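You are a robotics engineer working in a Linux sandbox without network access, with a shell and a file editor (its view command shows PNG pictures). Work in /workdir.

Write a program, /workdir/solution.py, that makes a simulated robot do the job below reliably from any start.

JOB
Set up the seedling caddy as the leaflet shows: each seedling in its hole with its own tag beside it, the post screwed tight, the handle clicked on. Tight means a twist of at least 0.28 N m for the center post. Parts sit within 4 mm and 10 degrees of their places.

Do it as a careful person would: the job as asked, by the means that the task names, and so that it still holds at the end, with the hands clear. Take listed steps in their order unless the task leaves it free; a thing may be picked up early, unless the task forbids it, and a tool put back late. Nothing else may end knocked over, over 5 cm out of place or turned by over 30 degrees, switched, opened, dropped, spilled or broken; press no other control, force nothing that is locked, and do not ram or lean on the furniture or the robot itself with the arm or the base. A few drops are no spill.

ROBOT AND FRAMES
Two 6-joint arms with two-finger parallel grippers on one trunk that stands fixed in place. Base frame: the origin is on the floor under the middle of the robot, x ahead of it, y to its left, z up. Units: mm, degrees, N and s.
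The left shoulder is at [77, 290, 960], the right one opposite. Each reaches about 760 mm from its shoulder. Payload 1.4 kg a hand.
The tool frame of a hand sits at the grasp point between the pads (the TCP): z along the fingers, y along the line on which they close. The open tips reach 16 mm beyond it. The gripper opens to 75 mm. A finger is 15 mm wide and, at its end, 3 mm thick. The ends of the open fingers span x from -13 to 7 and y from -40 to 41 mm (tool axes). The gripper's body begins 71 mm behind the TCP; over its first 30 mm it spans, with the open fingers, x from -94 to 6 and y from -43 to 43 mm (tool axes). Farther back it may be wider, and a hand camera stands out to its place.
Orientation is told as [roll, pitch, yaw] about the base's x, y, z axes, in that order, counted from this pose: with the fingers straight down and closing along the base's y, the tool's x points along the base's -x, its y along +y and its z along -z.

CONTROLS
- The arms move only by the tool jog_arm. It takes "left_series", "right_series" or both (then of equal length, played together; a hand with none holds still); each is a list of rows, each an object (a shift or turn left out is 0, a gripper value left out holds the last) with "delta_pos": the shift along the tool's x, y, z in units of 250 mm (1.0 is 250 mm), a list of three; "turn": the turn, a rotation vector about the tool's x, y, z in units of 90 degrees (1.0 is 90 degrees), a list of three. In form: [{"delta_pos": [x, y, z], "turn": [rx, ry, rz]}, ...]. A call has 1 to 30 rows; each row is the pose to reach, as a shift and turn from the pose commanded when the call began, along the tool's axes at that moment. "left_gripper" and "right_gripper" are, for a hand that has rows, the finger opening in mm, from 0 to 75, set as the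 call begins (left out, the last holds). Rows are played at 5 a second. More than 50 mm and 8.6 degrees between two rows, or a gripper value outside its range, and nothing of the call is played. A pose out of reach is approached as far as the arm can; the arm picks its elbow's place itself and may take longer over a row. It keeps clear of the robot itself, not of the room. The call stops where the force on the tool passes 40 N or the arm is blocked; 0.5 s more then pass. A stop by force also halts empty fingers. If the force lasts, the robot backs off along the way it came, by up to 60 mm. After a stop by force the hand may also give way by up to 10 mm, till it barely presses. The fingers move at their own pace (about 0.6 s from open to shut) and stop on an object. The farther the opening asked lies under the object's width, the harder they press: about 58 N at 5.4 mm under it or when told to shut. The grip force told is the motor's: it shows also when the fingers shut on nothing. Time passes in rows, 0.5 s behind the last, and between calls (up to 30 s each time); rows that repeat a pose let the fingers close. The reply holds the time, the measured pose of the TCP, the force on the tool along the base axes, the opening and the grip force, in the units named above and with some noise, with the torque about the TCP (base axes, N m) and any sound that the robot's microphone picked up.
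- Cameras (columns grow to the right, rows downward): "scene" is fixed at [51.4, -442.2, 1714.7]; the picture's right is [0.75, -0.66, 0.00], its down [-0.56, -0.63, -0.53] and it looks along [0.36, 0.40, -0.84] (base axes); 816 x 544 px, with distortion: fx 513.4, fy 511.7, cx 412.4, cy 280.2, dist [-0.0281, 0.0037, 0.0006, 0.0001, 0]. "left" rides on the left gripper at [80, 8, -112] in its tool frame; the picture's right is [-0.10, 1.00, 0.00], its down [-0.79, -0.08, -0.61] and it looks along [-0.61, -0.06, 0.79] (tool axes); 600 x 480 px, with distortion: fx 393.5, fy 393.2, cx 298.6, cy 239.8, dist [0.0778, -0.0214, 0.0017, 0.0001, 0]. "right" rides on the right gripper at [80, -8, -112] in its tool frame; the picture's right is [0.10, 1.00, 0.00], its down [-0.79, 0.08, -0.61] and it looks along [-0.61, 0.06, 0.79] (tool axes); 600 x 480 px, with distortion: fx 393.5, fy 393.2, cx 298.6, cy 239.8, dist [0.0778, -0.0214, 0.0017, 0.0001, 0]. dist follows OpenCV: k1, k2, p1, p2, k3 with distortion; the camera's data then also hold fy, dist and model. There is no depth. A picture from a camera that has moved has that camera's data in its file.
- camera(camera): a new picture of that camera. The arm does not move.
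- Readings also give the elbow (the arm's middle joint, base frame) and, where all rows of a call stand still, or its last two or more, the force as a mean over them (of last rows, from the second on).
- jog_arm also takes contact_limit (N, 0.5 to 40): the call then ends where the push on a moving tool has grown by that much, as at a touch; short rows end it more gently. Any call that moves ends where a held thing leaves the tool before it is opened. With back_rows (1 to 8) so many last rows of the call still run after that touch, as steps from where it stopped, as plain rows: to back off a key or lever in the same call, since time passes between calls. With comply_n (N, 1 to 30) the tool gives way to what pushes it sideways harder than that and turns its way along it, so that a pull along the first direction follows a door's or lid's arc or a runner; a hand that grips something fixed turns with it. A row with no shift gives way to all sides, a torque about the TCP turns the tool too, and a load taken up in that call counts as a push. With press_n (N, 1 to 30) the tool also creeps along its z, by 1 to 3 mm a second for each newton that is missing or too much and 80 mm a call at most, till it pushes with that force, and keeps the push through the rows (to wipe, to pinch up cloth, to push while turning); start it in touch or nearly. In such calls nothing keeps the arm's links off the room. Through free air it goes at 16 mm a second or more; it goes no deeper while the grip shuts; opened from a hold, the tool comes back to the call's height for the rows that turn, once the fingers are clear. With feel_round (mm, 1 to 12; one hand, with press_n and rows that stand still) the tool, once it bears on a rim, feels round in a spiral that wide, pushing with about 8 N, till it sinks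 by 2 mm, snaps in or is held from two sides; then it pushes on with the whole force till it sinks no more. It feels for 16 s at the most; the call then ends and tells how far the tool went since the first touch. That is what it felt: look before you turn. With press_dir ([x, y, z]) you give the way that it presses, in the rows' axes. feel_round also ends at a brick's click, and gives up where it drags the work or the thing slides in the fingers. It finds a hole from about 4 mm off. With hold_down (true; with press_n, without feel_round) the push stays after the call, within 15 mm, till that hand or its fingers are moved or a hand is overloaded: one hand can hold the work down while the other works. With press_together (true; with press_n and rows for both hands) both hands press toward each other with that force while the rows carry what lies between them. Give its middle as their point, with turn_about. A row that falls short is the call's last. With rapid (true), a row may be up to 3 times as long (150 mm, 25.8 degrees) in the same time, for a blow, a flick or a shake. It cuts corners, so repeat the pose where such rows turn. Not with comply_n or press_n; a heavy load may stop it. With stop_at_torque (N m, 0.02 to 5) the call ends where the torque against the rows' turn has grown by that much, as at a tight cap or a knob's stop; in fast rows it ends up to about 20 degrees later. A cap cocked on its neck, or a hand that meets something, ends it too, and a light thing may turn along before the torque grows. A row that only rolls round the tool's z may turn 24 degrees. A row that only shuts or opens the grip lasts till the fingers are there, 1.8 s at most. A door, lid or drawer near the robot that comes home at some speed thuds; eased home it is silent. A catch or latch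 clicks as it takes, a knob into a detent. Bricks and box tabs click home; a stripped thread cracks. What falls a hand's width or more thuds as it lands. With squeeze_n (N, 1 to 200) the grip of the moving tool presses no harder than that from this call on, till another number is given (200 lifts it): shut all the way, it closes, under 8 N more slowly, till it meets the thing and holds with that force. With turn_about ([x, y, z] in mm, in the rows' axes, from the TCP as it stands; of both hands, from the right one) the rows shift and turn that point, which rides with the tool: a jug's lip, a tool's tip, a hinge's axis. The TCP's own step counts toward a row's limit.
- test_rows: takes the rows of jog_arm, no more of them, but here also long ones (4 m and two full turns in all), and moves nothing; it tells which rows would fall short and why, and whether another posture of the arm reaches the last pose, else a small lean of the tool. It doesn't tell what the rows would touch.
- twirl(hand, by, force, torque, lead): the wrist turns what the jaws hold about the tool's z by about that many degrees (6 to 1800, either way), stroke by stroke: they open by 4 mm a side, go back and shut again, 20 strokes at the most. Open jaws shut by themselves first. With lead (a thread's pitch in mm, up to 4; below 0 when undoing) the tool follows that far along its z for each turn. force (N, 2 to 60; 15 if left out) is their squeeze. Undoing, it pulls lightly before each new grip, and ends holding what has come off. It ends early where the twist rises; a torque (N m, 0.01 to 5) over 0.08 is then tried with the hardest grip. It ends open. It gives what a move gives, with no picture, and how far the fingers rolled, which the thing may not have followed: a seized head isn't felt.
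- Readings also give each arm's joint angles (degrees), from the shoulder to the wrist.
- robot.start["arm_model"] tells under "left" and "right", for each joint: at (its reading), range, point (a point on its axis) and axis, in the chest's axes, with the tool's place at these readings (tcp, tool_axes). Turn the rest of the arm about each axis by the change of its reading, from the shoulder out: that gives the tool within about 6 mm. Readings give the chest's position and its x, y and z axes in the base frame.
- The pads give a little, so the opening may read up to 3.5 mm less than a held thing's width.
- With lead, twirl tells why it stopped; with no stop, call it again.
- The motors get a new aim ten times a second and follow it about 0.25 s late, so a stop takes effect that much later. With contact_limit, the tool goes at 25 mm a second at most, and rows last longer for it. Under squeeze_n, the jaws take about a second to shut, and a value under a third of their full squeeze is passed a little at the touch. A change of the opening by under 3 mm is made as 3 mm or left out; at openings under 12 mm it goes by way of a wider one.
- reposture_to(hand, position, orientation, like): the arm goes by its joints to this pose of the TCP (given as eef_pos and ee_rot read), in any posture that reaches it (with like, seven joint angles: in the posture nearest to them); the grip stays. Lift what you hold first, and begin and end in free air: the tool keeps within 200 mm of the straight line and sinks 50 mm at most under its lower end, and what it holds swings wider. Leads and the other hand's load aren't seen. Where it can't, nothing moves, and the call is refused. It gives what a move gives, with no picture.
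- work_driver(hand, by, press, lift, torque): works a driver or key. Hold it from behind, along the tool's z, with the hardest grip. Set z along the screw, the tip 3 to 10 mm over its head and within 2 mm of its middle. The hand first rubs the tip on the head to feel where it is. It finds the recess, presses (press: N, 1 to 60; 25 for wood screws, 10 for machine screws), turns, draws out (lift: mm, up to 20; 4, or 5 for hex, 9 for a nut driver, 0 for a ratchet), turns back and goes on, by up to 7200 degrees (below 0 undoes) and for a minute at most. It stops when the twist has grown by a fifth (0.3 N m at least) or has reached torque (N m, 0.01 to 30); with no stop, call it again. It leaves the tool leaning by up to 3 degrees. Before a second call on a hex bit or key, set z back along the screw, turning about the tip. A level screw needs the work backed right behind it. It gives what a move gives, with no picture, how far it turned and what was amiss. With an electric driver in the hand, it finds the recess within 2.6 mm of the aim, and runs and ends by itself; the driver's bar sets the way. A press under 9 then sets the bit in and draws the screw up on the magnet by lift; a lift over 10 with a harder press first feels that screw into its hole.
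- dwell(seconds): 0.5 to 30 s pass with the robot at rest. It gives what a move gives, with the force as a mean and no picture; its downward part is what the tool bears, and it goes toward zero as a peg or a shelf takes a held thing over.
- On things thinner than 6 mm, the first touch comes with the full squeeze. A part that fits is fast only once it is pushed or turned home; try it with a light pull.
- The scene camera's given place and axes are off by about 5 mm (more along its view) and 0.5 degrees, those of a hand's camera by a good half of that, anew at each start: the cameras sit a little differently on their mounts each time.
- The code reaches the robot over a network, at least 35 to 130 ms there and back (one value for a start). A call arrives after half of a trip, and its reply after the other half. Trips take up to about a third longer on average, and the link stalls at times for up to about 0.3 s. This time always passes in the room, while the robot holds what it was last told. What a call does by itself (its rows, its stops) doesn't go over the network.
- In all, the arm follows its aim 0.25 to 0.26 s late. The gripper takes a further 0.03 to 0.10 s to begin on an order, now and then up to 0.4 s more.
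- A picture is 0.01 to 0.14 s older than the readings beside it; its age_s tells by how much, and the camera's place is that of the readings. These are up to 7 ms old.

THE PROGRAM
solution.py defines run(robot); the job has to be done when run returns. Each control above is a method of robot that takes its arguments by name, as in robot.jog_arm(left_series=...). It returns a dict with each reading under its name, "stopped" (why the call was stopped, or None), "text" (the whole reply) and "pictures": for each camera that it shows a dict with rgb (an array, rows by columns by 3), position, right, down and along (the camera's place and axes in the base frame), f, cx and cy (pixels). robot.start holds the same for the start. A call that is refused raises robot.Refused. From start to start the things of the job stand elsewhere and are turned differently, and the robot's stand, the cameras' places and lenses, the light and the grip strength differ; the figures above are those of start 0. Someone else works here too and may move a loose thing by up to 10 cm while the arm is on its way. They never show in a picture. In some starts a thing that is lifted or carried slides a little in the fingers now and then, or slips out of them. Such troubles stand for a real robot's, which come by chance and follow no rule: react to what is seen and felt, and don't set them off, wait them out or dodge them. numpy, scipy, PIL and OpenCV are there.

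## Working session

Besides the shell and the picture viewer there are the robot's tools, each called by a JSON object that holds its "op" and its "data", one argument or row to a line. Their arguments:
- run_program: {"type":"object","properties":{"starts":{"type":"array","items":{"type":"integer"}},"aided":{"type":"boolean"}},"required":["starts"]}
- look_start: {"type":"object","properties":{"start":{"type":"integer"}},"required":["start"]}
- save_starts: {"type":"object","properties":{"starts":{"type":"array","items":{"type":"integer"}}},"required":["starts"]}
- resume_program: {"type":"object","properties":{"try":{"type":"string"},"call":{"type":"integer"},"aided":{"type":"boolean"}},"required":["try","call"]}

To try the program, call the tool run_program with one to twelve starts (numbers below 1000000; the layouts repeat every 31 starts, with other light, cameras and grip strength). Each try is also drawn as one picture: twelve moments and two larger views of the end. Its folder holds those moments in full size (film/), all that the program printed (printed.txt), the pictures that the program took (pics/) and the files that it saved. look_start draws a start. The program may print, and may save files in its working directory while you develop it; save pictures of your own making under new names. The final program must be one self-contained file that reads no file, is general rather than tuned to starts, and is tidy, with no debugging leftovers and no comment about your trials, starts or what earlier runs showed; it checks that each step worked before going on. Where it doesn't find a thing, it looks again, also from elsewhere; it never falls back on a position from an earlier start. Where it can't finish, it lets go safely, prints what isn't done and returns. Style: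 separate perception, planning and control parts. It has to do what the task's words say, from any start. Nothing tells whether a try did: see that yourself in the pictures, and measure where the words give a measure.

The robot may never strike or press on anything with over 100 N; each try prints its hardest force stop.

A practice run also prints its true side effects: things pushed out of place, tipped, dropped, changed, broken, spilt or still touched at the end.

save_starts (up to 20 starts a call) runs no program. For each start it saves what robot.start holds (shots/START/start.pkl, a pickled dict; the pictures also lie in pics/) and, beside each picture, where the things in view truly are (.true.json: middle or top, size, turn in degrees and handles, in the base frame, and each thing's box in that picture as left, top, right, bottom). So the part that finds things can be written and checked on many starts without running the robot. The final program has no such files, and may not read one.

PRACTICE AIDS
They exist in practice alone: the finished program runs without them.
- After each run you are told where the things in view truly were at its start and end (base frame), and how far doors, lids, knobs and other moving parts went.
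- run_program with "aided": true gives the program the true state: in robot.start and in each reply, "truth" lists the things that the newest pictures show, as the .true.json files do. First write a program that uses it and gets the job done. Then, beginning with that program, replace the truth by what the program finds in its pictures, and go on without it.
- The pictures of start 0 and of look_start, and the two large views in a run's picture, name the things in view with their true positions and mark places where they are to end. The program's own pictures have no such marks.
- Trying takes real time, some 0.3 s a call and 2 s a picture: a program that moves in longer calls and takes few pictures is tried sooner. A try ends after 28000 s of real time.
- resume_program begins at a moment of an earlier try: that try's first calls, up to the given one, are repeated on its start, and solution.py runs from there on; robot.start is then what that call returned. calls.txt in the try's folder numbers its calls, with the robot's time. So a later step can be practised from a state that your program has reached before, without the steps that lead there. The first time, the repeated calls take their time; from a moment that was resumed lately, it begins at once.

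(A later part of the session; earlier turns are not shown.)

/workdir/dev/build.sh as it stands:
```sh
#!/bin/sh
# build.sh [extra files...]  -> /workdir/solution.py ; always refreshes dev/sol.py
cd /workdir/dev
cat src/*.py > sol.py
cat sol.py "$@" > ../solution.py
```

{"op": "run_program", "data": {
  "starts": [258,250,249,251,260,261,262,263,264,265,266,267],
  "aided": true
}}

```text
start 258: the program ran to its end; ended at 1445 s after 697 calls; force stops 0; side effects: none; picture: runs/056_start258/film.png
truly, at the start (base frame, mm): cup plate middle [456.0, 464.0, 761.0], turned -180.0 degrees; collard seedling middle [499.0, -111.0, 794.0], turned -100.0 degrees; collard tag middle [309.0, -280.0, 778.0], turned -90.0 degrees; kohlrabi seedling middle [359.0, -100.0, 794.0], turned -167.0 degrees; kohlrabi tag middle [259.0, -280.0, 778.0], turned -90.0 degrees; mustard seedling middle [499.0, -195.0, 795.0], turned -88.0 degrees; mustard tag middle [259.0, -110.0, 778.0], turned -90.0 degrees; mustard seedling middle [381.0, -278.0, 795.0], turned -158.0 degrees; mustard tag middle [309.0, -195.0, 778.0], turned -90.0 degrees; collard seedling middle [360.0, -195.0, 794.0], turned -82.0 degrees; collard tag middle [309.0, -110.0, 778.0], turned -90.0 degrees; kohlrabi seedling middle [509.0, -299.0, 794.0], turned 32.0 degrees; kohlrabi tag middle [259.0, -195.0, 778.0], turned -90.0 degrees; center post middle [269.0, 290.0, 803.0], turned -90.0 degrees; carry handle middle [240.0, 376.0, 761.0], turned -62.0 degrees; caddy board middle [394.0, 80.0, 754.0], turned -90.0 degrees
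truly, at the end (base frame, mm): cup plate middle [414.0, 83.0, 783.0], turned 89.0 degrees; collard seedling middle [374.0, 163.0, 798.0], turned -54.0 degrees; collard tag middle [500.0, 82.0, 808.0], turned -91.0 degrees; kohlrabi seedling middle [371.0, 83.0, 798.0], turned 130.0 degrees; kohlrabi tag middle [499.0, 2.0, 808.0], turned -90.0 degrees; mustard seedling middle [460.0, 164.0, 799.0], turned 18.0 degrees; mustard tag middle [500.0, 162.0, 808.0], turned -91.0 degrees; mustard seedling middle [370.0, 5.0, 799.0], turned -161.0 degrees; mustard tag middle [328.0, 4.0, 808.0], turned -89.0 degrees; collard seedling middle [458.0, 81.0, 798.0], turned -128.0 degrees; collard tag middle [330.0, 164.0, 808.0], turned -90.0 degrees; kohlrabi seedling middle [458.0, 4.0, 798.0], turned 96.0 degrees; kohlrabi tag middle [330.0, 84.0, 808.0], turned -90.0 degrees; center post middle [415.0, 83.0, 851.0], turned 112.0 degrees; carry handle middle [415.0, 83.0, 911.0], turned 89.0 degrees; dosing cup middle [604.0, -680.0, 925.0], turned -90.0 degrees

start 250: the program ran to its end; ended at 1799 s after 872 calls; force stops 0; side effects: none; picture: runs/056_start250/film.png
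truly, at the start (base frame, mm): cup plate middle [564.0, 384.0, 764.0], turned -90.0 degrees; collard seedling middle [649.0, -110.0, 794.0], turned -100.0 degrees; collard tag middle [459.0, -280.0, 778.0], turned -90.0 degrees; kohlrabi seedling middle [569.0, -92.0, 794.0], turned 113.0 degrees; kohlrabi tag middle [409.0, -280.0, 778.0], turned -90.0 degrees; mustard seedling middle [673.0, -206.0, 795.0], turned -93.0 degrees; mustard tag middle [409.0, -110.0, 778.0], turned -90.0 degrees; mustard seedling middle [568.0, -295.0, 795.0], turned -122.0 degrees; mustard tag middle [459.0, -195.0, 778.0], turned -90.0 degrees; collard seedling middle [510.0, -188.0, 794.0], turned 27.0 degrees; collard tag middle [459.0, -110.0, 778.0], turned -90.0 degrees; kohlrabi seedling middle [672.0, -314.0, 794.0], turned -126.0 degrees; kohlrabi tag middle [409.0, -195.0, 778.0], turned -90.0 degrees; center post middle [430.0, 305.0, 762.0], turned -77.0 degrees; carry handle middle [349.0, 442.0, 751.0], turned 91.0 degrees; caddy board middle [544.0, 80.0, 754.0], turned -90.0 degrees
truly, at the end (base frame, mm): cup plate middle [548.0, 80.0, 783.0], turned -92.0 degrees; collard seedling middle [508.0, 160.0, 798.0], turned -60.0 degrees; collard tag middle [631.0, 76.0, 808.0], turned -92.0 degrees; kohlrabi seedling middle [504.0, 82.0, 798.0], turned 61.0 degrees; kohlrabi tag middle [627.0, -4.0, 808.0], turned -92.0 degrees; mustard seedling middle [593.0, 157.0, 799.0], turned -138.0 degrees; mustard tag middle [637.0, 156.0, 808.0], turned -92.0 degrees; mustard seedling middle [500.0, 1.0, 799.0], turned -120.0 degrees; mustard tag middle [458.0, 3.0, 808.0], turned -92.0 degrees; collard seedling middle [591.0, 77.0, 798.0], turned 25.0 degrees; collard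 tag middle [467.0, 163.0, 808.0], turned -92.0 degrees; kohlrabi seedling middle [586.0, -2.0, 798.0], turned -130.0 degrees; kohlrabi tag middle [461.0, 83.0, 808.0], turned -92.0 degrees; center post middle [548.0, 80.0, 851.0], turned -171.0 degrees; carry handle middle [548.0, 80.0, 911.0], turned 87.0 degrees

start 249: the program ran to its end; ended at 1608 s after 786 calls; force stops 0; side effects: none; picture: runs/056_start249/film.png
truly, at the start (base frame, mm): cup plate middle [594.0, 429.0, 764.0], turned -15.0 degrees; collard seedling middle [599.0, -110.0, 794.0], turned -100.0 degrees; collard tag middle [409.0, -280.0, 778.0], turned -90.0 degrees; kohlrabi seedling middle [473.0, -118.0, 794.0], turned 106.0 degrees; kohlrabi tag middle [359.0, -280.0, 778.0], turned -90.0 degrees; mustard seedling middle [599.0, -195.0, 795.0], turned -88.0 degrees; mustard tag middle [359.0, -110.0, 778.0], turned -90.0 degrees; mustard seedling middle [473.0, -307.0, 795.0], turned 134.0 degrees; mustard tag middle [409.0, -195.0, 778.0], turned -90.0 degrees; collard seedling middle [527.0, -216.0, 794.0], turned -170.0 degrees; collard tag middle [409.0, -110.0, 778.0], turned -90.0 degrees; kohlrabi seedling middle [577.0, -422.0, 764.0], turned 5.0 degrees; kohlrabi tag middle [359.0, -195.0, 778.0], turned -90.0 degrees; center post middle [356.0, 272.0, 762.0], turned -4.0 degrees; carry handle middle [376.0, 344.0, 761.0], turned -178.0 degrees; caddy board middle [494.0, 80.0, 754.0], turned -90.0 degrees
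truly, at the end (base frame, mm): cup plate middle [517.0, 80.0, 783.0], turned -90.0 degrees; collard seedling middle [473.0, 159.0, 798.0], turned -91.0 degrees; collard tag middle [602.0, 80.0, 808.0], turned -91.0 degrees; kohlrabi seedling middle [473.0, 79.0, 798.0], turned -164.0 degrees; kohlrabi tag middle [602.0, 0.0, 808.0], turned -90.0 degrees; mustard seedling middle [561.0, 159.0, 799.0], turned 91.0 degrees; mustard tag middle [600.0, 159.0, 808.0], turned -90.0 degrees; mustard seedling middle [473.0, -2.0, 799.0], turned -98.0 degrees; mustard tag middle [432.0, 1.0, 808.0], turned -89.0 degrees; collard seedling middle [560.0, 80.0, 798.0], turned -106.0 degrees; collard tag middle [433.0, 160.0, 808.0], turned -90.0 degrees; kohlrabi seedling middle [560.0, 0.0, 798.0], turned 113.0 degrees; kohlrabi tag middle [432.0, 80.0, 808.0], turned -89.0 degrees; center post middle [517.0, 80.0, 851.0], turned -136.0 degrees; carry handle middle [517.0, 80.0, 911.0], turned 89.0 degrees

start 251: the program ran to its end; ended at 1525 s after 713 calls; force stops 0; side effects: none; picture: runs/056_start251/film.png
truly, at the start (base frame, mm): cup plate middle [466.0, 354.0, 764.0], turned -170.0 degrees; collard seedling middle [581.0, -172.0, 794.0], turned -98.0 degrees; collard tag middle [359.0, -330.0, 778.0], turned -90.0 degrees; kohlrabi seedling middle [410.0, -172.0, 794.0], turned 18.0 degrees; kohlrabi tag middle [309.0, -330.0, 778.0], turned -90.0 degrees; mustard seedling middle [549.0, -245.0, 795.0], turned -88.0 degrees; mustard tag middle [309.0, -160.0, 778.0], turned -90.0 degrees; mustard seedling middle [476.0, -330.0, 795.0], turned -80.0 degrees; mustard tag middle [359.0, -245.0, 778.0], turned -90.0 degrees;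 collard seedling middle [454.0, -246.0, 794.0], turned -88.0 degrees; collard tag middle [359.0, -160.0, 778.0], turned -90.0 degrees; kohlrabi seedling middle [549.0, -330.0, 794.0], turned -76.0 degrees; kohlrabi tag middle [309.0, -245.0, 778.0], turned -90.0 degrees; center post middle [295.0, 210.0, 762.0], turned -71.0 degrees; carry handle middle [256.0, 309.0, 755.0], turned -78.0 degrees; caddy board middle [444.0, 30.0, 754.0], turned -90.0 degrees
truly, at the end (base frame, mm): cup plate middle [466.0, 32.0, 783.0], turned -90.0 degrees; collard seedling middle [422.0, 110.0, 798.0], turned -100.0 degrees; collard tag middle [551.0, 31.0, 808.0], turned -90.0 degrees; kohlrabi seedling middle [424.0, 32.0, 798.0], turned -30.0 degrees; kohlrabi tag middle [548.0, -49.0, 808.0], turned -90.0 degrees; mustard seedling middle [509.0, 111.0, 799.0], turned -52.0 degrees; mustard tag middle [552.0, 111.0, 808.0], turned -91.0 degrees; mustard seedling middle [423.0, -48.0, 799.0], turned -95.0 degrees; mustard tag middle [381.0, -48.0, 808.0], turned -90.0 degrees; collard seedling middle [510.0, 31.0, 798.0], turned -61.0 degrees; collard tag middle [381.0, 112.0, 808.0], turned -91.0 degrees; kohlrabi seedling middle [509.0, -48.0, 798.0], turned -82.0 degrees; kohlrabi tag middle [381.0, 32.0, 808.0], turned -90.0 degrees; center post middle [465.0, 32.0, 851.0], turned 62.0 degrees; carry handle middle [465.0, 32.0, 911.0], turned 90.0 degrees

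start 260: the program ran to its end; ended at 1438 s after 694 calls; force stops 0; side effects: none; picture: runs/056_start260/film.png
truly, at the start (base frame, mm): cup plate middle [594.0, 315.0, 764.0], turned -90.0 degrees; collard seedling middle [649.0, -161.0, 794.0], turned -100.0 degrees; collard tag middle [459.0, -330.0, 778.0], turned -90.0 degrees; kohlrabi seedling middle [520.0, -171.0, 794.0], turned 87.0 degrees; kohlrabi tag middle [409.0, -330.0, 778.0], turned -90.0 degrees; mustard seedling middle [646.0, -264.0, 795.0], turned 37.0 degrees; mustard tag middle [409.0, -160.0, 778.0], turned -90.0 degrees; mustard seedling middle [560.0, -365.0, 795.0], turned 147.0 degrees; mustard tag middle [459.0, -245.0, 778.0], turned -90.0 degrees; collard seedling middle [554.0, -246.0, 794.0], turned -88.0 degrees; collard tag middle [459.0, -160.0, 778.0], turned -90.0 degrees; kohlrabi seedling middle [665.0, -364.0, 794.0], turned -97.0 degrees; kohlrabi tag middle [409.0, -245.0, 778.0], turned -90.0 degrees; center post middle [412.0, 262.0, 762.0], turned -177.0 degrees; carry handle middle [388.0, 401.0, 761.0], turned -4.0 degrees; caddy board middle [544.0, 30.0, 754.0], turned -90.0 degrees
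truly, at the end (base frame, mm): cup plate middle [545.0, 28.0, 783.0], turned -93.0 degrees; collard seedling middle [507.0, 109.0, 798.0], turned -86.0 degrees; collard tag middle [628.0, 23.0, 808.0], turned -93.0 degrees; kohlrabi seedling middle [502.0, 30.0, 798.0], turned 175.0 degrees; kohlrabi tag middle [623.0, -56.0, 808.0], turned -93.0 degrees; mustard seedling middle [592.0, 105.0, 799.0], turned 78.0 degrees; mustard tag middle [632.0, 103.0, 808.0], turned -93.0 degrees; mustard seedling middle [498.0, -48.0, 799.0], turned 150.0 degrees; mustard tag middle [453.0, -46.0, 808.0], turned -93.0 degrees; collard seedling middle [589.0, 27.0, 798.0], turned -1.0 degrees; collard tag middle [463.0, 113.0, 808.0], turned -93.0 degrees; kohlrabi seedling middle [583.0, -53.0, 798.0], turned -52.0 degrees; kohlrabi tag middle [458.0, 34.0, 808.0], turned -93.0 degrees; center post middle [545.0, 28.0, 851.0], turned 63.0 degrees; carry handle middle [545.0, 28.0, 911.0], turned 87.0 degrees

start 261: the program ran to its end; ended at 1383 s after 709 calls; force stops 0; side effects: none; picture: runs/056_start261/film.png
truly, at the start (base frame, mm): cup plate middle [495.0, 387.0, 764.0], turned 91.0 degrees; collard seedling middle [549.0, -161.0, 794.0], turned -100.0 degrees; collard tag middle [359.0, -330.0, 778.0], turned -90.0 degrees; kohlrabi seedling middle [474.0, -177.0, 794.0], turned -112.0 degrees; kohlrabi tag middle [309.0, -330.0, 778.0], turned -90.0 degrees; mustard seedling middle [567.0, -281.0, 795.0], turned -124.0 degrees; mustard tag middle [309.0, -160.0, 778.0], turned -90.0 degrees; mustard seedling middle [416.0, -343.0, 795.0], turned -17.0 degrees; mustard tag middle [359.0, -245.0, 778.0], turned -90.0 degrees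; collard seedling middle [480.0, -266.0, 794.0], turned -170.0 degrees; collard tag middle [359.0, -160.0, 778.0], turned -90.0 degrees; kohlrabi seedling middle [518.0, -465.0, 764.0], turned 173.0 degrees; kohlrabi tag middle [309.0, -245.0, 778.0], turned -90.0 degrees; center post middle [317.0, 215.0, 762.0], turned -179.0 degrees; carry handle middle [346.0, 321.0, 761.0], turned -118.0 degrees; caddy board middle [444.0, 30.0, 754.0], turned -90.0 degrees
truly, at the end (base frame, mm): cup plate middle [466.0, 29.0, 783.0], turned 89.0 degrees; collard seedling middle [424.0, 109.0, 798.0], turned -55.0 degrees; collard tag middle [551.0, 28.0, 808.0], turned -91.0 degrees; kohlrabi seedling middle [422.0, 31.0, 798.0], turned 136.0 degrees; kohlrabi tag middle [550.0, -51.0, 808.0], turned -90.0 degrees; mustard seedling middle [509.0, 109.0, 799.0], turned -48.0 degrees; mustard tag middle [551.0, 108.0, 808.0], turned -89.0 degrees; mustard seedling middle [423.0, -50.0, 799.0], turned -49.0 degrees; mustard tag middle [380.0, -50.0, 808.0], turned -90.0 degrees; collard seedling middle [509.0, 29.0, 798.0], turned -51.0 degrees; collard tag middle [382.0, 110.0, 808.0], turned -91.0 degrees; kohlrabi seedling middle [507.0, -50.0, 798.0], turned -131.0 degrees; kohlrabi tag middle [381.0, 30.0, 808.0], turned -90.0 degrees; center post middle [465.0, 29.0, 851.0], turned 74.0 degrees; carry handle middle [465.0, 29.0, 911.0], turned 89.0 degrees

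start 262: the program ran to its end; ended at 1587 s after 752 calls; force stops 0; side effects: none; picture: runs/056_start262/film.png
truly, at the start (base frame, mm): cup plate middle [496.0, 446.0, 764.0], turned 95.0 degrees; collard seedling middle [549.0, -10.0, 794.0], turned -100.0 degrees; collard tag middle [359.0, -180.0, 778.0], turned -90.0 degrees; kohlrabi seedling middle [423.0, 9.0, 794.0], turned 77.0 degrees; kohlrabi tag middle [309.0, -180.0, 778.0], turned -90.0 degrees; mustard seedling middle [549.0, -95.0, 795.0], turned -88.0 degrees; mustard tag middle [309.0, -10.0, 778.0], turned -90.0 degrees; mustard seedling middle [453.0, -163.0, 795.0], turned 93.0 degrees; mustard tag middle [359.0, -95.0, 778.0], turned -90.0 degrees; collard seedling middle [454.0, -95.0, 794.0], turned -88.0 degrees; collard tag middle [359.0, -10.0, 778.0], turned -90.0 degrees; kohlrabi seedling middle [574.0, -169.0, 794.0], turned -143.0 degrees; kohlrabi tag middle [309.0, -95.0, 778.0], turned -90.0 degrees; center post middle [273.0, 371.0, 760.0], turned 167.0 degrees; carry handle middle [255.0, 510.0, 755.0], turned 64.0 degrees; caddy board middle [444.0, 180.0, 754.0], turned -90.0 degrees
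truly, at the end (base frame, mm): cup plate middle [462.0, 183.0, 783.0], turned 90.0 degrees; collard seedling middle [419.0, 263.0, 798.0], turned -20.0 degrees; collard tag middle [548.0, 183.0, 808.0], turned -92.0 degrees; kohlrabi seedling middle [418.0, 183.0, 798.0], turned 26.0 degrees; kohlrabi tag middle [547.0, 103.0, 808.0], turned -90.0 degrees; mustard seedling middle [504.0, 263.0, 799.0], turned -65.0 degrees; mustard tag middle [548.0, 262.0, 808.0], turned -91.0 degrees; mustard seedling middle [419.0, 102.0, 799.0], turned 123.0 degrees; mustard tag middle [377.0, 104.0, 808.0], turned -89.0 degrees; collard seedling middle [505.0, 183.0, 798.0], turned 1.0 degrees; collard tag middle [378.0, 264.0, 808.0], turned -90.0 degrees; kohlrabi seedling middle [506.0, 101.0, 798.0], turned -85.0 degrees; kohlrabi tag middle [378.0, 183.0, 808.0], turned -90.0 degrees; center post middle [463.0, 183.0, 851.0], turned -81.0 degrees; carry handle middle [463.0, 183.0, 911.0], turned 90.0 degrees; dosing cup middle [654.0, -580.0, 925.0], turned -90.0 degrees

start 263: the program ran to its end; ended at 1475 s after 719 calls; force stops 0; side effects: none; picture: runs/056_start263/film.png
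truly, at the start (base frame, mm): cup plate middle [494.0, 415.0, 764.0], turned -90.0 degrees; collard seedling middle [549.0, -60.0, 794.0], turned -100.0 degrees; collard tag middle [359.0, -230.0, 778.0], turned -90.0 degrees; kohlrabi seedling middle [462.0, -37.0, 794.0], turned -5.0 degrees; kohlrabi tag middle [309.0, -230.0, 778.0], turned -90.0 degrees; mustard seedling middle [549.0, -145.0, 795.0], turned -88.0 degrees; mustard tag middle [309.0, -60.0, 778.0], turned -90.0 degrees; mustard seedling middle [454.0, -230.0, 795.0], turned -76.0 degrees; mustard tag middle [359.0, -145.0, 778.0], turned -90.0 degrees; collard seedling middle [408.0, -141.0, 794.0], turned -15.0 degrees; collard tag middle [359.0, -60.0, 778.0], turned -90.0 degrees; kohlrabi seedling middle [556.0, -277.0, 794.0], turned 85.0 degrees; kohlrabi tag middle [309.0, -145.0, 778.0], turned -90.0 degrees; center post middle [329.0, 303.0, 762.0], turned 16.0 degrees; carry handle middle [275.0, 471.0, 761.0], turned 52.0 degrees; green drip tray middle [464.0, 130.0, 780.0], turned -90.0 degrees
truly, at the end (base frame, mm): cup plate middle [462.0, 134.0, 783.0], turned -90.0 degrees; collard seedling middle [419.0, 216.0, 798.0], turned -39.0 degrees; collard tag middle [549.0, 134.0, 808.0], turned -90.0 degrees; kohlrabi seedling middle [419.0, 136.0, 798.0], turned 109.0 degrees; kohlrabi tag middle [546.0, 54.0, 808.0], turned -90.0 degrees; mustard seedling middle [506.0, 215.0, 799.0], turned -97.0 degrees; mustard tag middle [547.0, 214.0, 808.0], turned -90.0 degrees; mustard seedling middle [417.0, 55.0, 799.0], turned -36.0 degrees; mustard tag middle [376.0, 55.0, 808.0], turned -91.0 degrees; collard seedling middle [505.0, 135.0, 798.0], turned -41.0 degrees;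 collard tag middle [377.0, 215.0, 808.0], turned -91.0 degrees; kohlrabi seedling middle [504.0, 53.0, 798.0], turned -158.0 degrees; kohlrabi tag middle [376.0, 135.0, 808.0], turned -90.0 degrees; center post middle [462.0, 134.0, 851.0], turned 35.0 degrees; carry handle middle [462.0, 134.0, 911.0], turned 91.0 degrees; dosing cup middle [654.0, -630.0, 925.0], turned -90.0 degrees

start 264: the program ran to its end; ended at 1386 s after 654 calls; force stops 0; side effects: none; picture: runs/056_start264/film.png
truly, at the start (base frame, mm): cup plate middle [494.0, 265.0, 764.0], turned -90.0 degrees; collard seedling middle [549.0, -211.0, 794.0], turned -100.0 degrees; collard tag middle [359.0, -380.0, 778.0], turned -90.0 degrees; kohlrabi seedling middle [428.0, -199.0, 794.0], turned 56.0 degrees; kohlrabi tag middle [309.0, -380.0, 778.0], turned -90.0 degrees; mustard seedling middle [549.0, -295.0, 795.0], turned -88.0 degrees; mustard tag middle [309.0, -210.0, 778.0], turned -90.0 degrees; mustard seedling middle [483.0, -381.0, 795.0], turned -143.0 degrees; mustard tag middle [359.0, -295.0, 778.0], turned -90.0 degrees; collard seedling middle [454.0, -296.0, 794.0], turned -88.0 degrees; collard tag middle [359.0, -210.0, 778.0], turned -90.0 degrees; kohlrabi seedling middle [571.0, -422.0, 794.0], turned 171.0 degrees; kohlrabi tag middle [309.0, -295.0, 778.0], turned -90.0 degrees; center post middle [305.0, 217.0, 762.0], turned 163.0 degrees; carry handle middle [329.0, 347.0, 761.0], turned -154.0 degrees; caddy board middle [444.0, -20.0, 754.0], turned -90.0 degrees
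truly, at the end (base frame, mm): cup plate middle [464.0, -18.0, 783.0], turned -90.0 degrees; collard seedling middle [421.0, 60.0, 798.0], turned -62.0 degrees; collard tag middle [549.0, -17.0, 808.0], turned -90.0 degrees; kohlrabi seedling middle [422.0, -19.0, 798.0], turned 31.0 degrees; kohlrabi tag middle [548.0, -98.0, 808.0], turned -90.0 degrees; mustard seedling middle [507.0, 63.0, 799.0], turned -141.0 degrees; mustard tag middle [550.0, 62.0, 808.0], turned -90.0 degrees; mustard seedling middle [421.0, -98.0, 799.0], turned -122.0 degrees; mustard tag middle [378.0, -97.0, 808.0], turned -90.0 degrees; collard seedling middle [508.0, -18.0, 798.0], turned 46.0 degrees; collard tag middle [380.0, 63.0, 808.0], turned -90.0 degrees; kohlrabi seedling middle [507.0, -99.0, 798.0], turned -125.0 degrees; kohlrabi tag middle [380.0, -17.0, 808.0], turned -90.0 degrees; center post middle [464.0, -18.0, 851.0], turned 108.0 degrees; carry handle middle [464.0, -18.0, 911.0], turned 88.0 degrees

start 265: the program ran to its end; ended at 1456 s after 748 calls; force stops 0; side effects: none; picture: runs/056_start265/film.png
truly, at the start (base frame, mm): cup plate middle [544.0, 315.0, 764.0], turned -90.0 degrees; collard seedling middle [630.0, -160.0, 794.0], turned -145.0 degrees; collard tag middle [409.0, -330.0, 778.0], turned -90.0 degrees; kohlrabi seedling middle [504.0, -160.0, 794.0], turned -100.0 degrees; kohlrabi tag middle [359.0, -330.0, 778.0], turned -90.0 degrees; mustard seedling middle [599.0, -245.0, 795.0], turned -88.0 degrees; mustard tag middle [359.0, -160.0, 778.0], turned -90.0 degrees; mustard seedling middle [523.0, -349.0, 795.0], turned -58.0 degrees; mustard tag middle [409.0, -245.0, 778.0], turned -90.0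 degrees; collard seedling middle [474.0, -245.0, 794.0], turned -12.0 degrees; collard tag middle [409.0, -160.0, 778.0], turned -90.0 degrees; kohlrabi seedling middle [631.0, -352.0, 794.0], turned 161.0 degrees; kohlrabi tag middle [359.0, -245.0, 778.0], turned -90.0 degrees; center post middle [354.0, 256.0, 762.0], turned -107.0 degrees; caddy board middle [494.0, 30.0, 754.0], turned -90.0 degrees; green drip tray middle [514.0, 30.0, 780.0], turned -90.0 degrees
truly, at the end (base frame, mm): cup plate middle [516.0, 29.0, 783.0], turned -90.0 degrees; collard seedling middle [472.0, 108.0, 798.0], turned -133.0 degrees; collard tag middle [601.0, 28.0, 808.0], turned -90.0 degrees; kohlrabi seedling middle [472.0, 29.0, 798.0], turned -117.0 degrees; kohlrabi tag middle [600.0, -51.0, 808.0], turned -90.0 degrees; mustard seedling middle [558.0, 108.0, 799.0], turned -128.0 degrees; mustard tag middle [601.0, 108.0, 808.0], turned -92.0 degrees; mustard seedling middle [472.0, -51.0, 799.0], turned 57.0 degrees; mustard tag middle [430.0, -51.0, 808.0], turned -90.0 degrees; collard seedling middle [558.0, 30.0, 798.0], turned 93.0 degrees; collard tag middle [432.0, 109.0, 808.0], turned -90.0 degrees; kohlrabi seedling middle [557.0, -52.0, 798.0], turned -143.0 degrees; kohlrabi tag middle [431.0, 29.0, 808.0], turned -90.0 degrees; center post middle [516.0, 28.0, 851.0], turned 70.0 degrees; carry handle middle [516.0, 28.0, 911.0], turned 89.0 degrees

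start 266: the program ran to its end; ended at 1412 s after 670 calls; force stops 0; side effects: none; picture: runs/056_start266/film.png
truly, at the start (base frame, mm): cup plate middle [544.0, 465.0, 764.0], turned -90.0 degrees; collard seedling middle [595.0, 13.0, 794.0], turned -178.0 degrees; collard tag middle [409.0, -180.0, 778.0], turned -90.0 degrees; kohlrabi seedling middle [471.0, 10.0, 794.0], turned -43.0 degrees; kohlrabi tag middle [359.0, -180.0, 778.0], turned -90.0 degrees; mustard seedling middle [603.0, -131.0, 795.0], turned 166.0 degrees; mustard tag middle [359.0, -10.0, 778.0], turned -90.0 degrees; mustard seedling middle [509.0, -200.0, 795.0], turned 149.0 degrees; mustard tag middle [409.0, -95.0, 778.0], turned -90.0 degrees; collard seedling middle [468.0, -94.0, 794.0], turned 154.0 degrees; collard tag middle [409.0, -10.0, 778.0], turned -90.0 degrees; kohlrabi seedling middle [628.0, -208.0, 794.0], turned -60.0 degrees; kohlrabi tag middle [359.0, -95.0, 778.0], turned -90.0 degrees; center post middle [369.0, 372.0, 762.0], turned -21.0 degrees; carry handle middle [352.0, 523.0, 761.0], turned 160.0 degrees; caddy board middle [494.0, 180.0, 754.0], turned -90.0 degrees
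truly, at the end (base frame, mm): cup plate middle [516.0, 182.0, 783.0], turned 89.0 degrees; collard seedling middle [473.0, 260.0, 798.0], turned -102.0 degrees; collard tag middle [601.0, 180.0, 808.0], turned -92.0 degrees; kohlrabi seedling middle [473.0, 182.0, 798.0], turned 11.0 degrees; kohlrabi tag middle [600.0, 100.0, 808.0], turned -91.0 degrees; mustard seedling middle [559.0, 262.0, 799.0], turned 166.0 degrees; mustard tag middle [602.0, 260.0, 808.0], turned -91.0 degrees; mustard seedling middle [472.0, 101.0, 799.0], turned -103.0 degrees; mustard tag middle [430.0, 103.0, 808.0], turned -90.0 degrees; collard seedling middle [559.0, 179.0, 798.0], turned -99.0 degrees; collard tag middle [432.0, 263.0, 808.0], turned -91.0 degrees; kohlrabi seedling middle [557.0, 100.0, 798.0], turned -105.0 degrees; kohlrabi tag middle [431.0, 183.0, 808.0], turned -91.0 degrees; center post middle [516.0, 182.0, 851.0], turned -112.0 degrees; carry handle middle [516.0, 182.0, 911.0], turned 88.0 degrees

start 267: the program ran to its end; ended at 1427 s after 678 calls; force stops 0; side effects: none; picture: runs/056_start267/film.png
truly, at the start (base frame, mm): cup plate middle [548.0, 434.0, 764.0], turned -9.0 degrees; collard seedling middle [616.0, -114.0, 794.0], turned -82.0 degrees; collard tag middle [409.0, -280.0, 778.0], turned -90.0 degrees; kohlrabi seedling middle [533.0, -96.0, 794.0], turned 165.0 degrees; kohlrabi tag middle [359.0, -280.0, 778.0], turned -90.0 degrees; mustard seedling middle [599.0, -195.0, 795.0], turned -88.0 degrees; mustard tag middle [359.0, -110.0, 778.0], turned -90.0 degrees; mustard seedling middle [504.0, -280.0, 795.0], turned -76.0 degrees; mustard tag middle [409.0, -195.0, 778.0], turned -90.0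 degrees; collard seedling middle [504.0, -195.0, 794.0], turned -88.0 degrees; collard tag middle [409.0, -110.0, 778.0], turned -90.0 degrees; kohlrabi seedling middle [599.0, -280.0, 794.0], turned -76.0 degrees; kohlrabi tag middle [359.0, -195.0, 778.0], turned -90.0 degrees; center post middle [345.0, 322.0, 762.0], turned -38.0 degrees; carry handle middle [299.0, 422.0, 751.0], turned 91.0 degrees; caddy board middle [494.0, 80.0, 754.0], turned -90.0 degrees
truly, at the end (base frame, mm): cup plate middle [516.0, 78.0, 783.0], turned -90.0 degrees; collard seedling middle [474.0, 157.0, 798.0], turned -57.0 degrees; collard tag middle [601.0, 78.0, 808.0], turned -90.0 degrees; kohlrabi seedling middle [473.0, 77.0, 798.0], turned -156.0 degrees; kohlrabi tag middle [601.0, -1.0, 808.0], turned -91.0 degrees; mustard seedling middle [560.0, 158.0, 799.0], turned -21.0 degrees; mustard tag middle [601.0, 158.0, 808.0], turned -90.0 degrees; mustard seedling middle [473.0, -3.0, 799.0], turned -44.0 degrees; mustard tag middle [432.0, -2.0, 808.0], turned -90.0 degrees; collard seedling middle [559.0, 79.0, 798.0], turned -67.0 degrees; collard tag middle [429.0, 158.0, 808.0], turned -90.0 degrees; kohlrabi seedling middle [559.0, -2.0, 798.0], turned -12.0 degrees; kohlrabi tag middle [432.0, 78.0, 808.0], turned -90.0 degrees; center post middle [516.0, 79.0, 851.0], turned -124.0 degrees; carry handle middle [516.0, 79.0, 911.0], turned 90.0 degrees
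```

```bash
cd /workdir/dev && ./build.sh && cmp ../solution.py clean_v11.py && echo CLEAN; ls /workdir/runs | tail -15; wc -l src/*
```

```text
CLEAN
055_start257
055_start258
055_start259
056_start249
056_start250
056_start251
056_start258
056_start260
056_start261
056_start262
056_start263
056_start264
056_start265
056_start266
056_start267
   100 src/10_basics.py
   332 src/20_shapes.py
    79 src/30_kinematics.py
   368 src/40_perception.py
   115 src/45_calibration.py
   391 src/47_world.py
   416 src/50_planning.py
   571 src/60_control.py
   223 src/70_job.py
  2595 total
```

```bash
cd /workdir; for d in runs/056_start*; do echo "== $d"; grep -h -i "Trouble" $d/log.txt | cut -c1-200; done
```

```text
== runs/056_start249
Trouble: the mustard seedling is not where it was
Trouble: the post does not go in
Trouble: the post is not where it was
== runs/056_start250
Trouble: the mustard seedling does not go down into its place
Trouble: there is no way to bring the mustard seedling to its place
Trouble: there is no way to bring the mustard seedling to its place
Trouble: the handle is not where it was
== runs/056_start251
Trouble: the post does not go down into its place
Trouble: the post does not go down into its place
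== runs/056_start258
== runs/056_start260
== runs/056_start261
Trouble: the collard tag does not go in
== runs/056_start262
Trouble: the mustard tag has slid in the fingers
Trouble: the left arm stopped: stopped in row 6 (left hand): the held thing left the tool; the commanded pose is now the measured one
Trouble: the post is not where it was
Trouble: the post is not where it was
Trouble: the left arm stopped: stopped in row 9 (left hand): the held thing left the tool; the commanded pose is now the measured one
== runs/056_start263
Trouble: the post is not where it was
Trouble: the post is not where it was
== runs/056_start264
== runs/056_start265
== runs/056_start266
== runs/056_start267
Trouble: the collard seedling is not where it was
```

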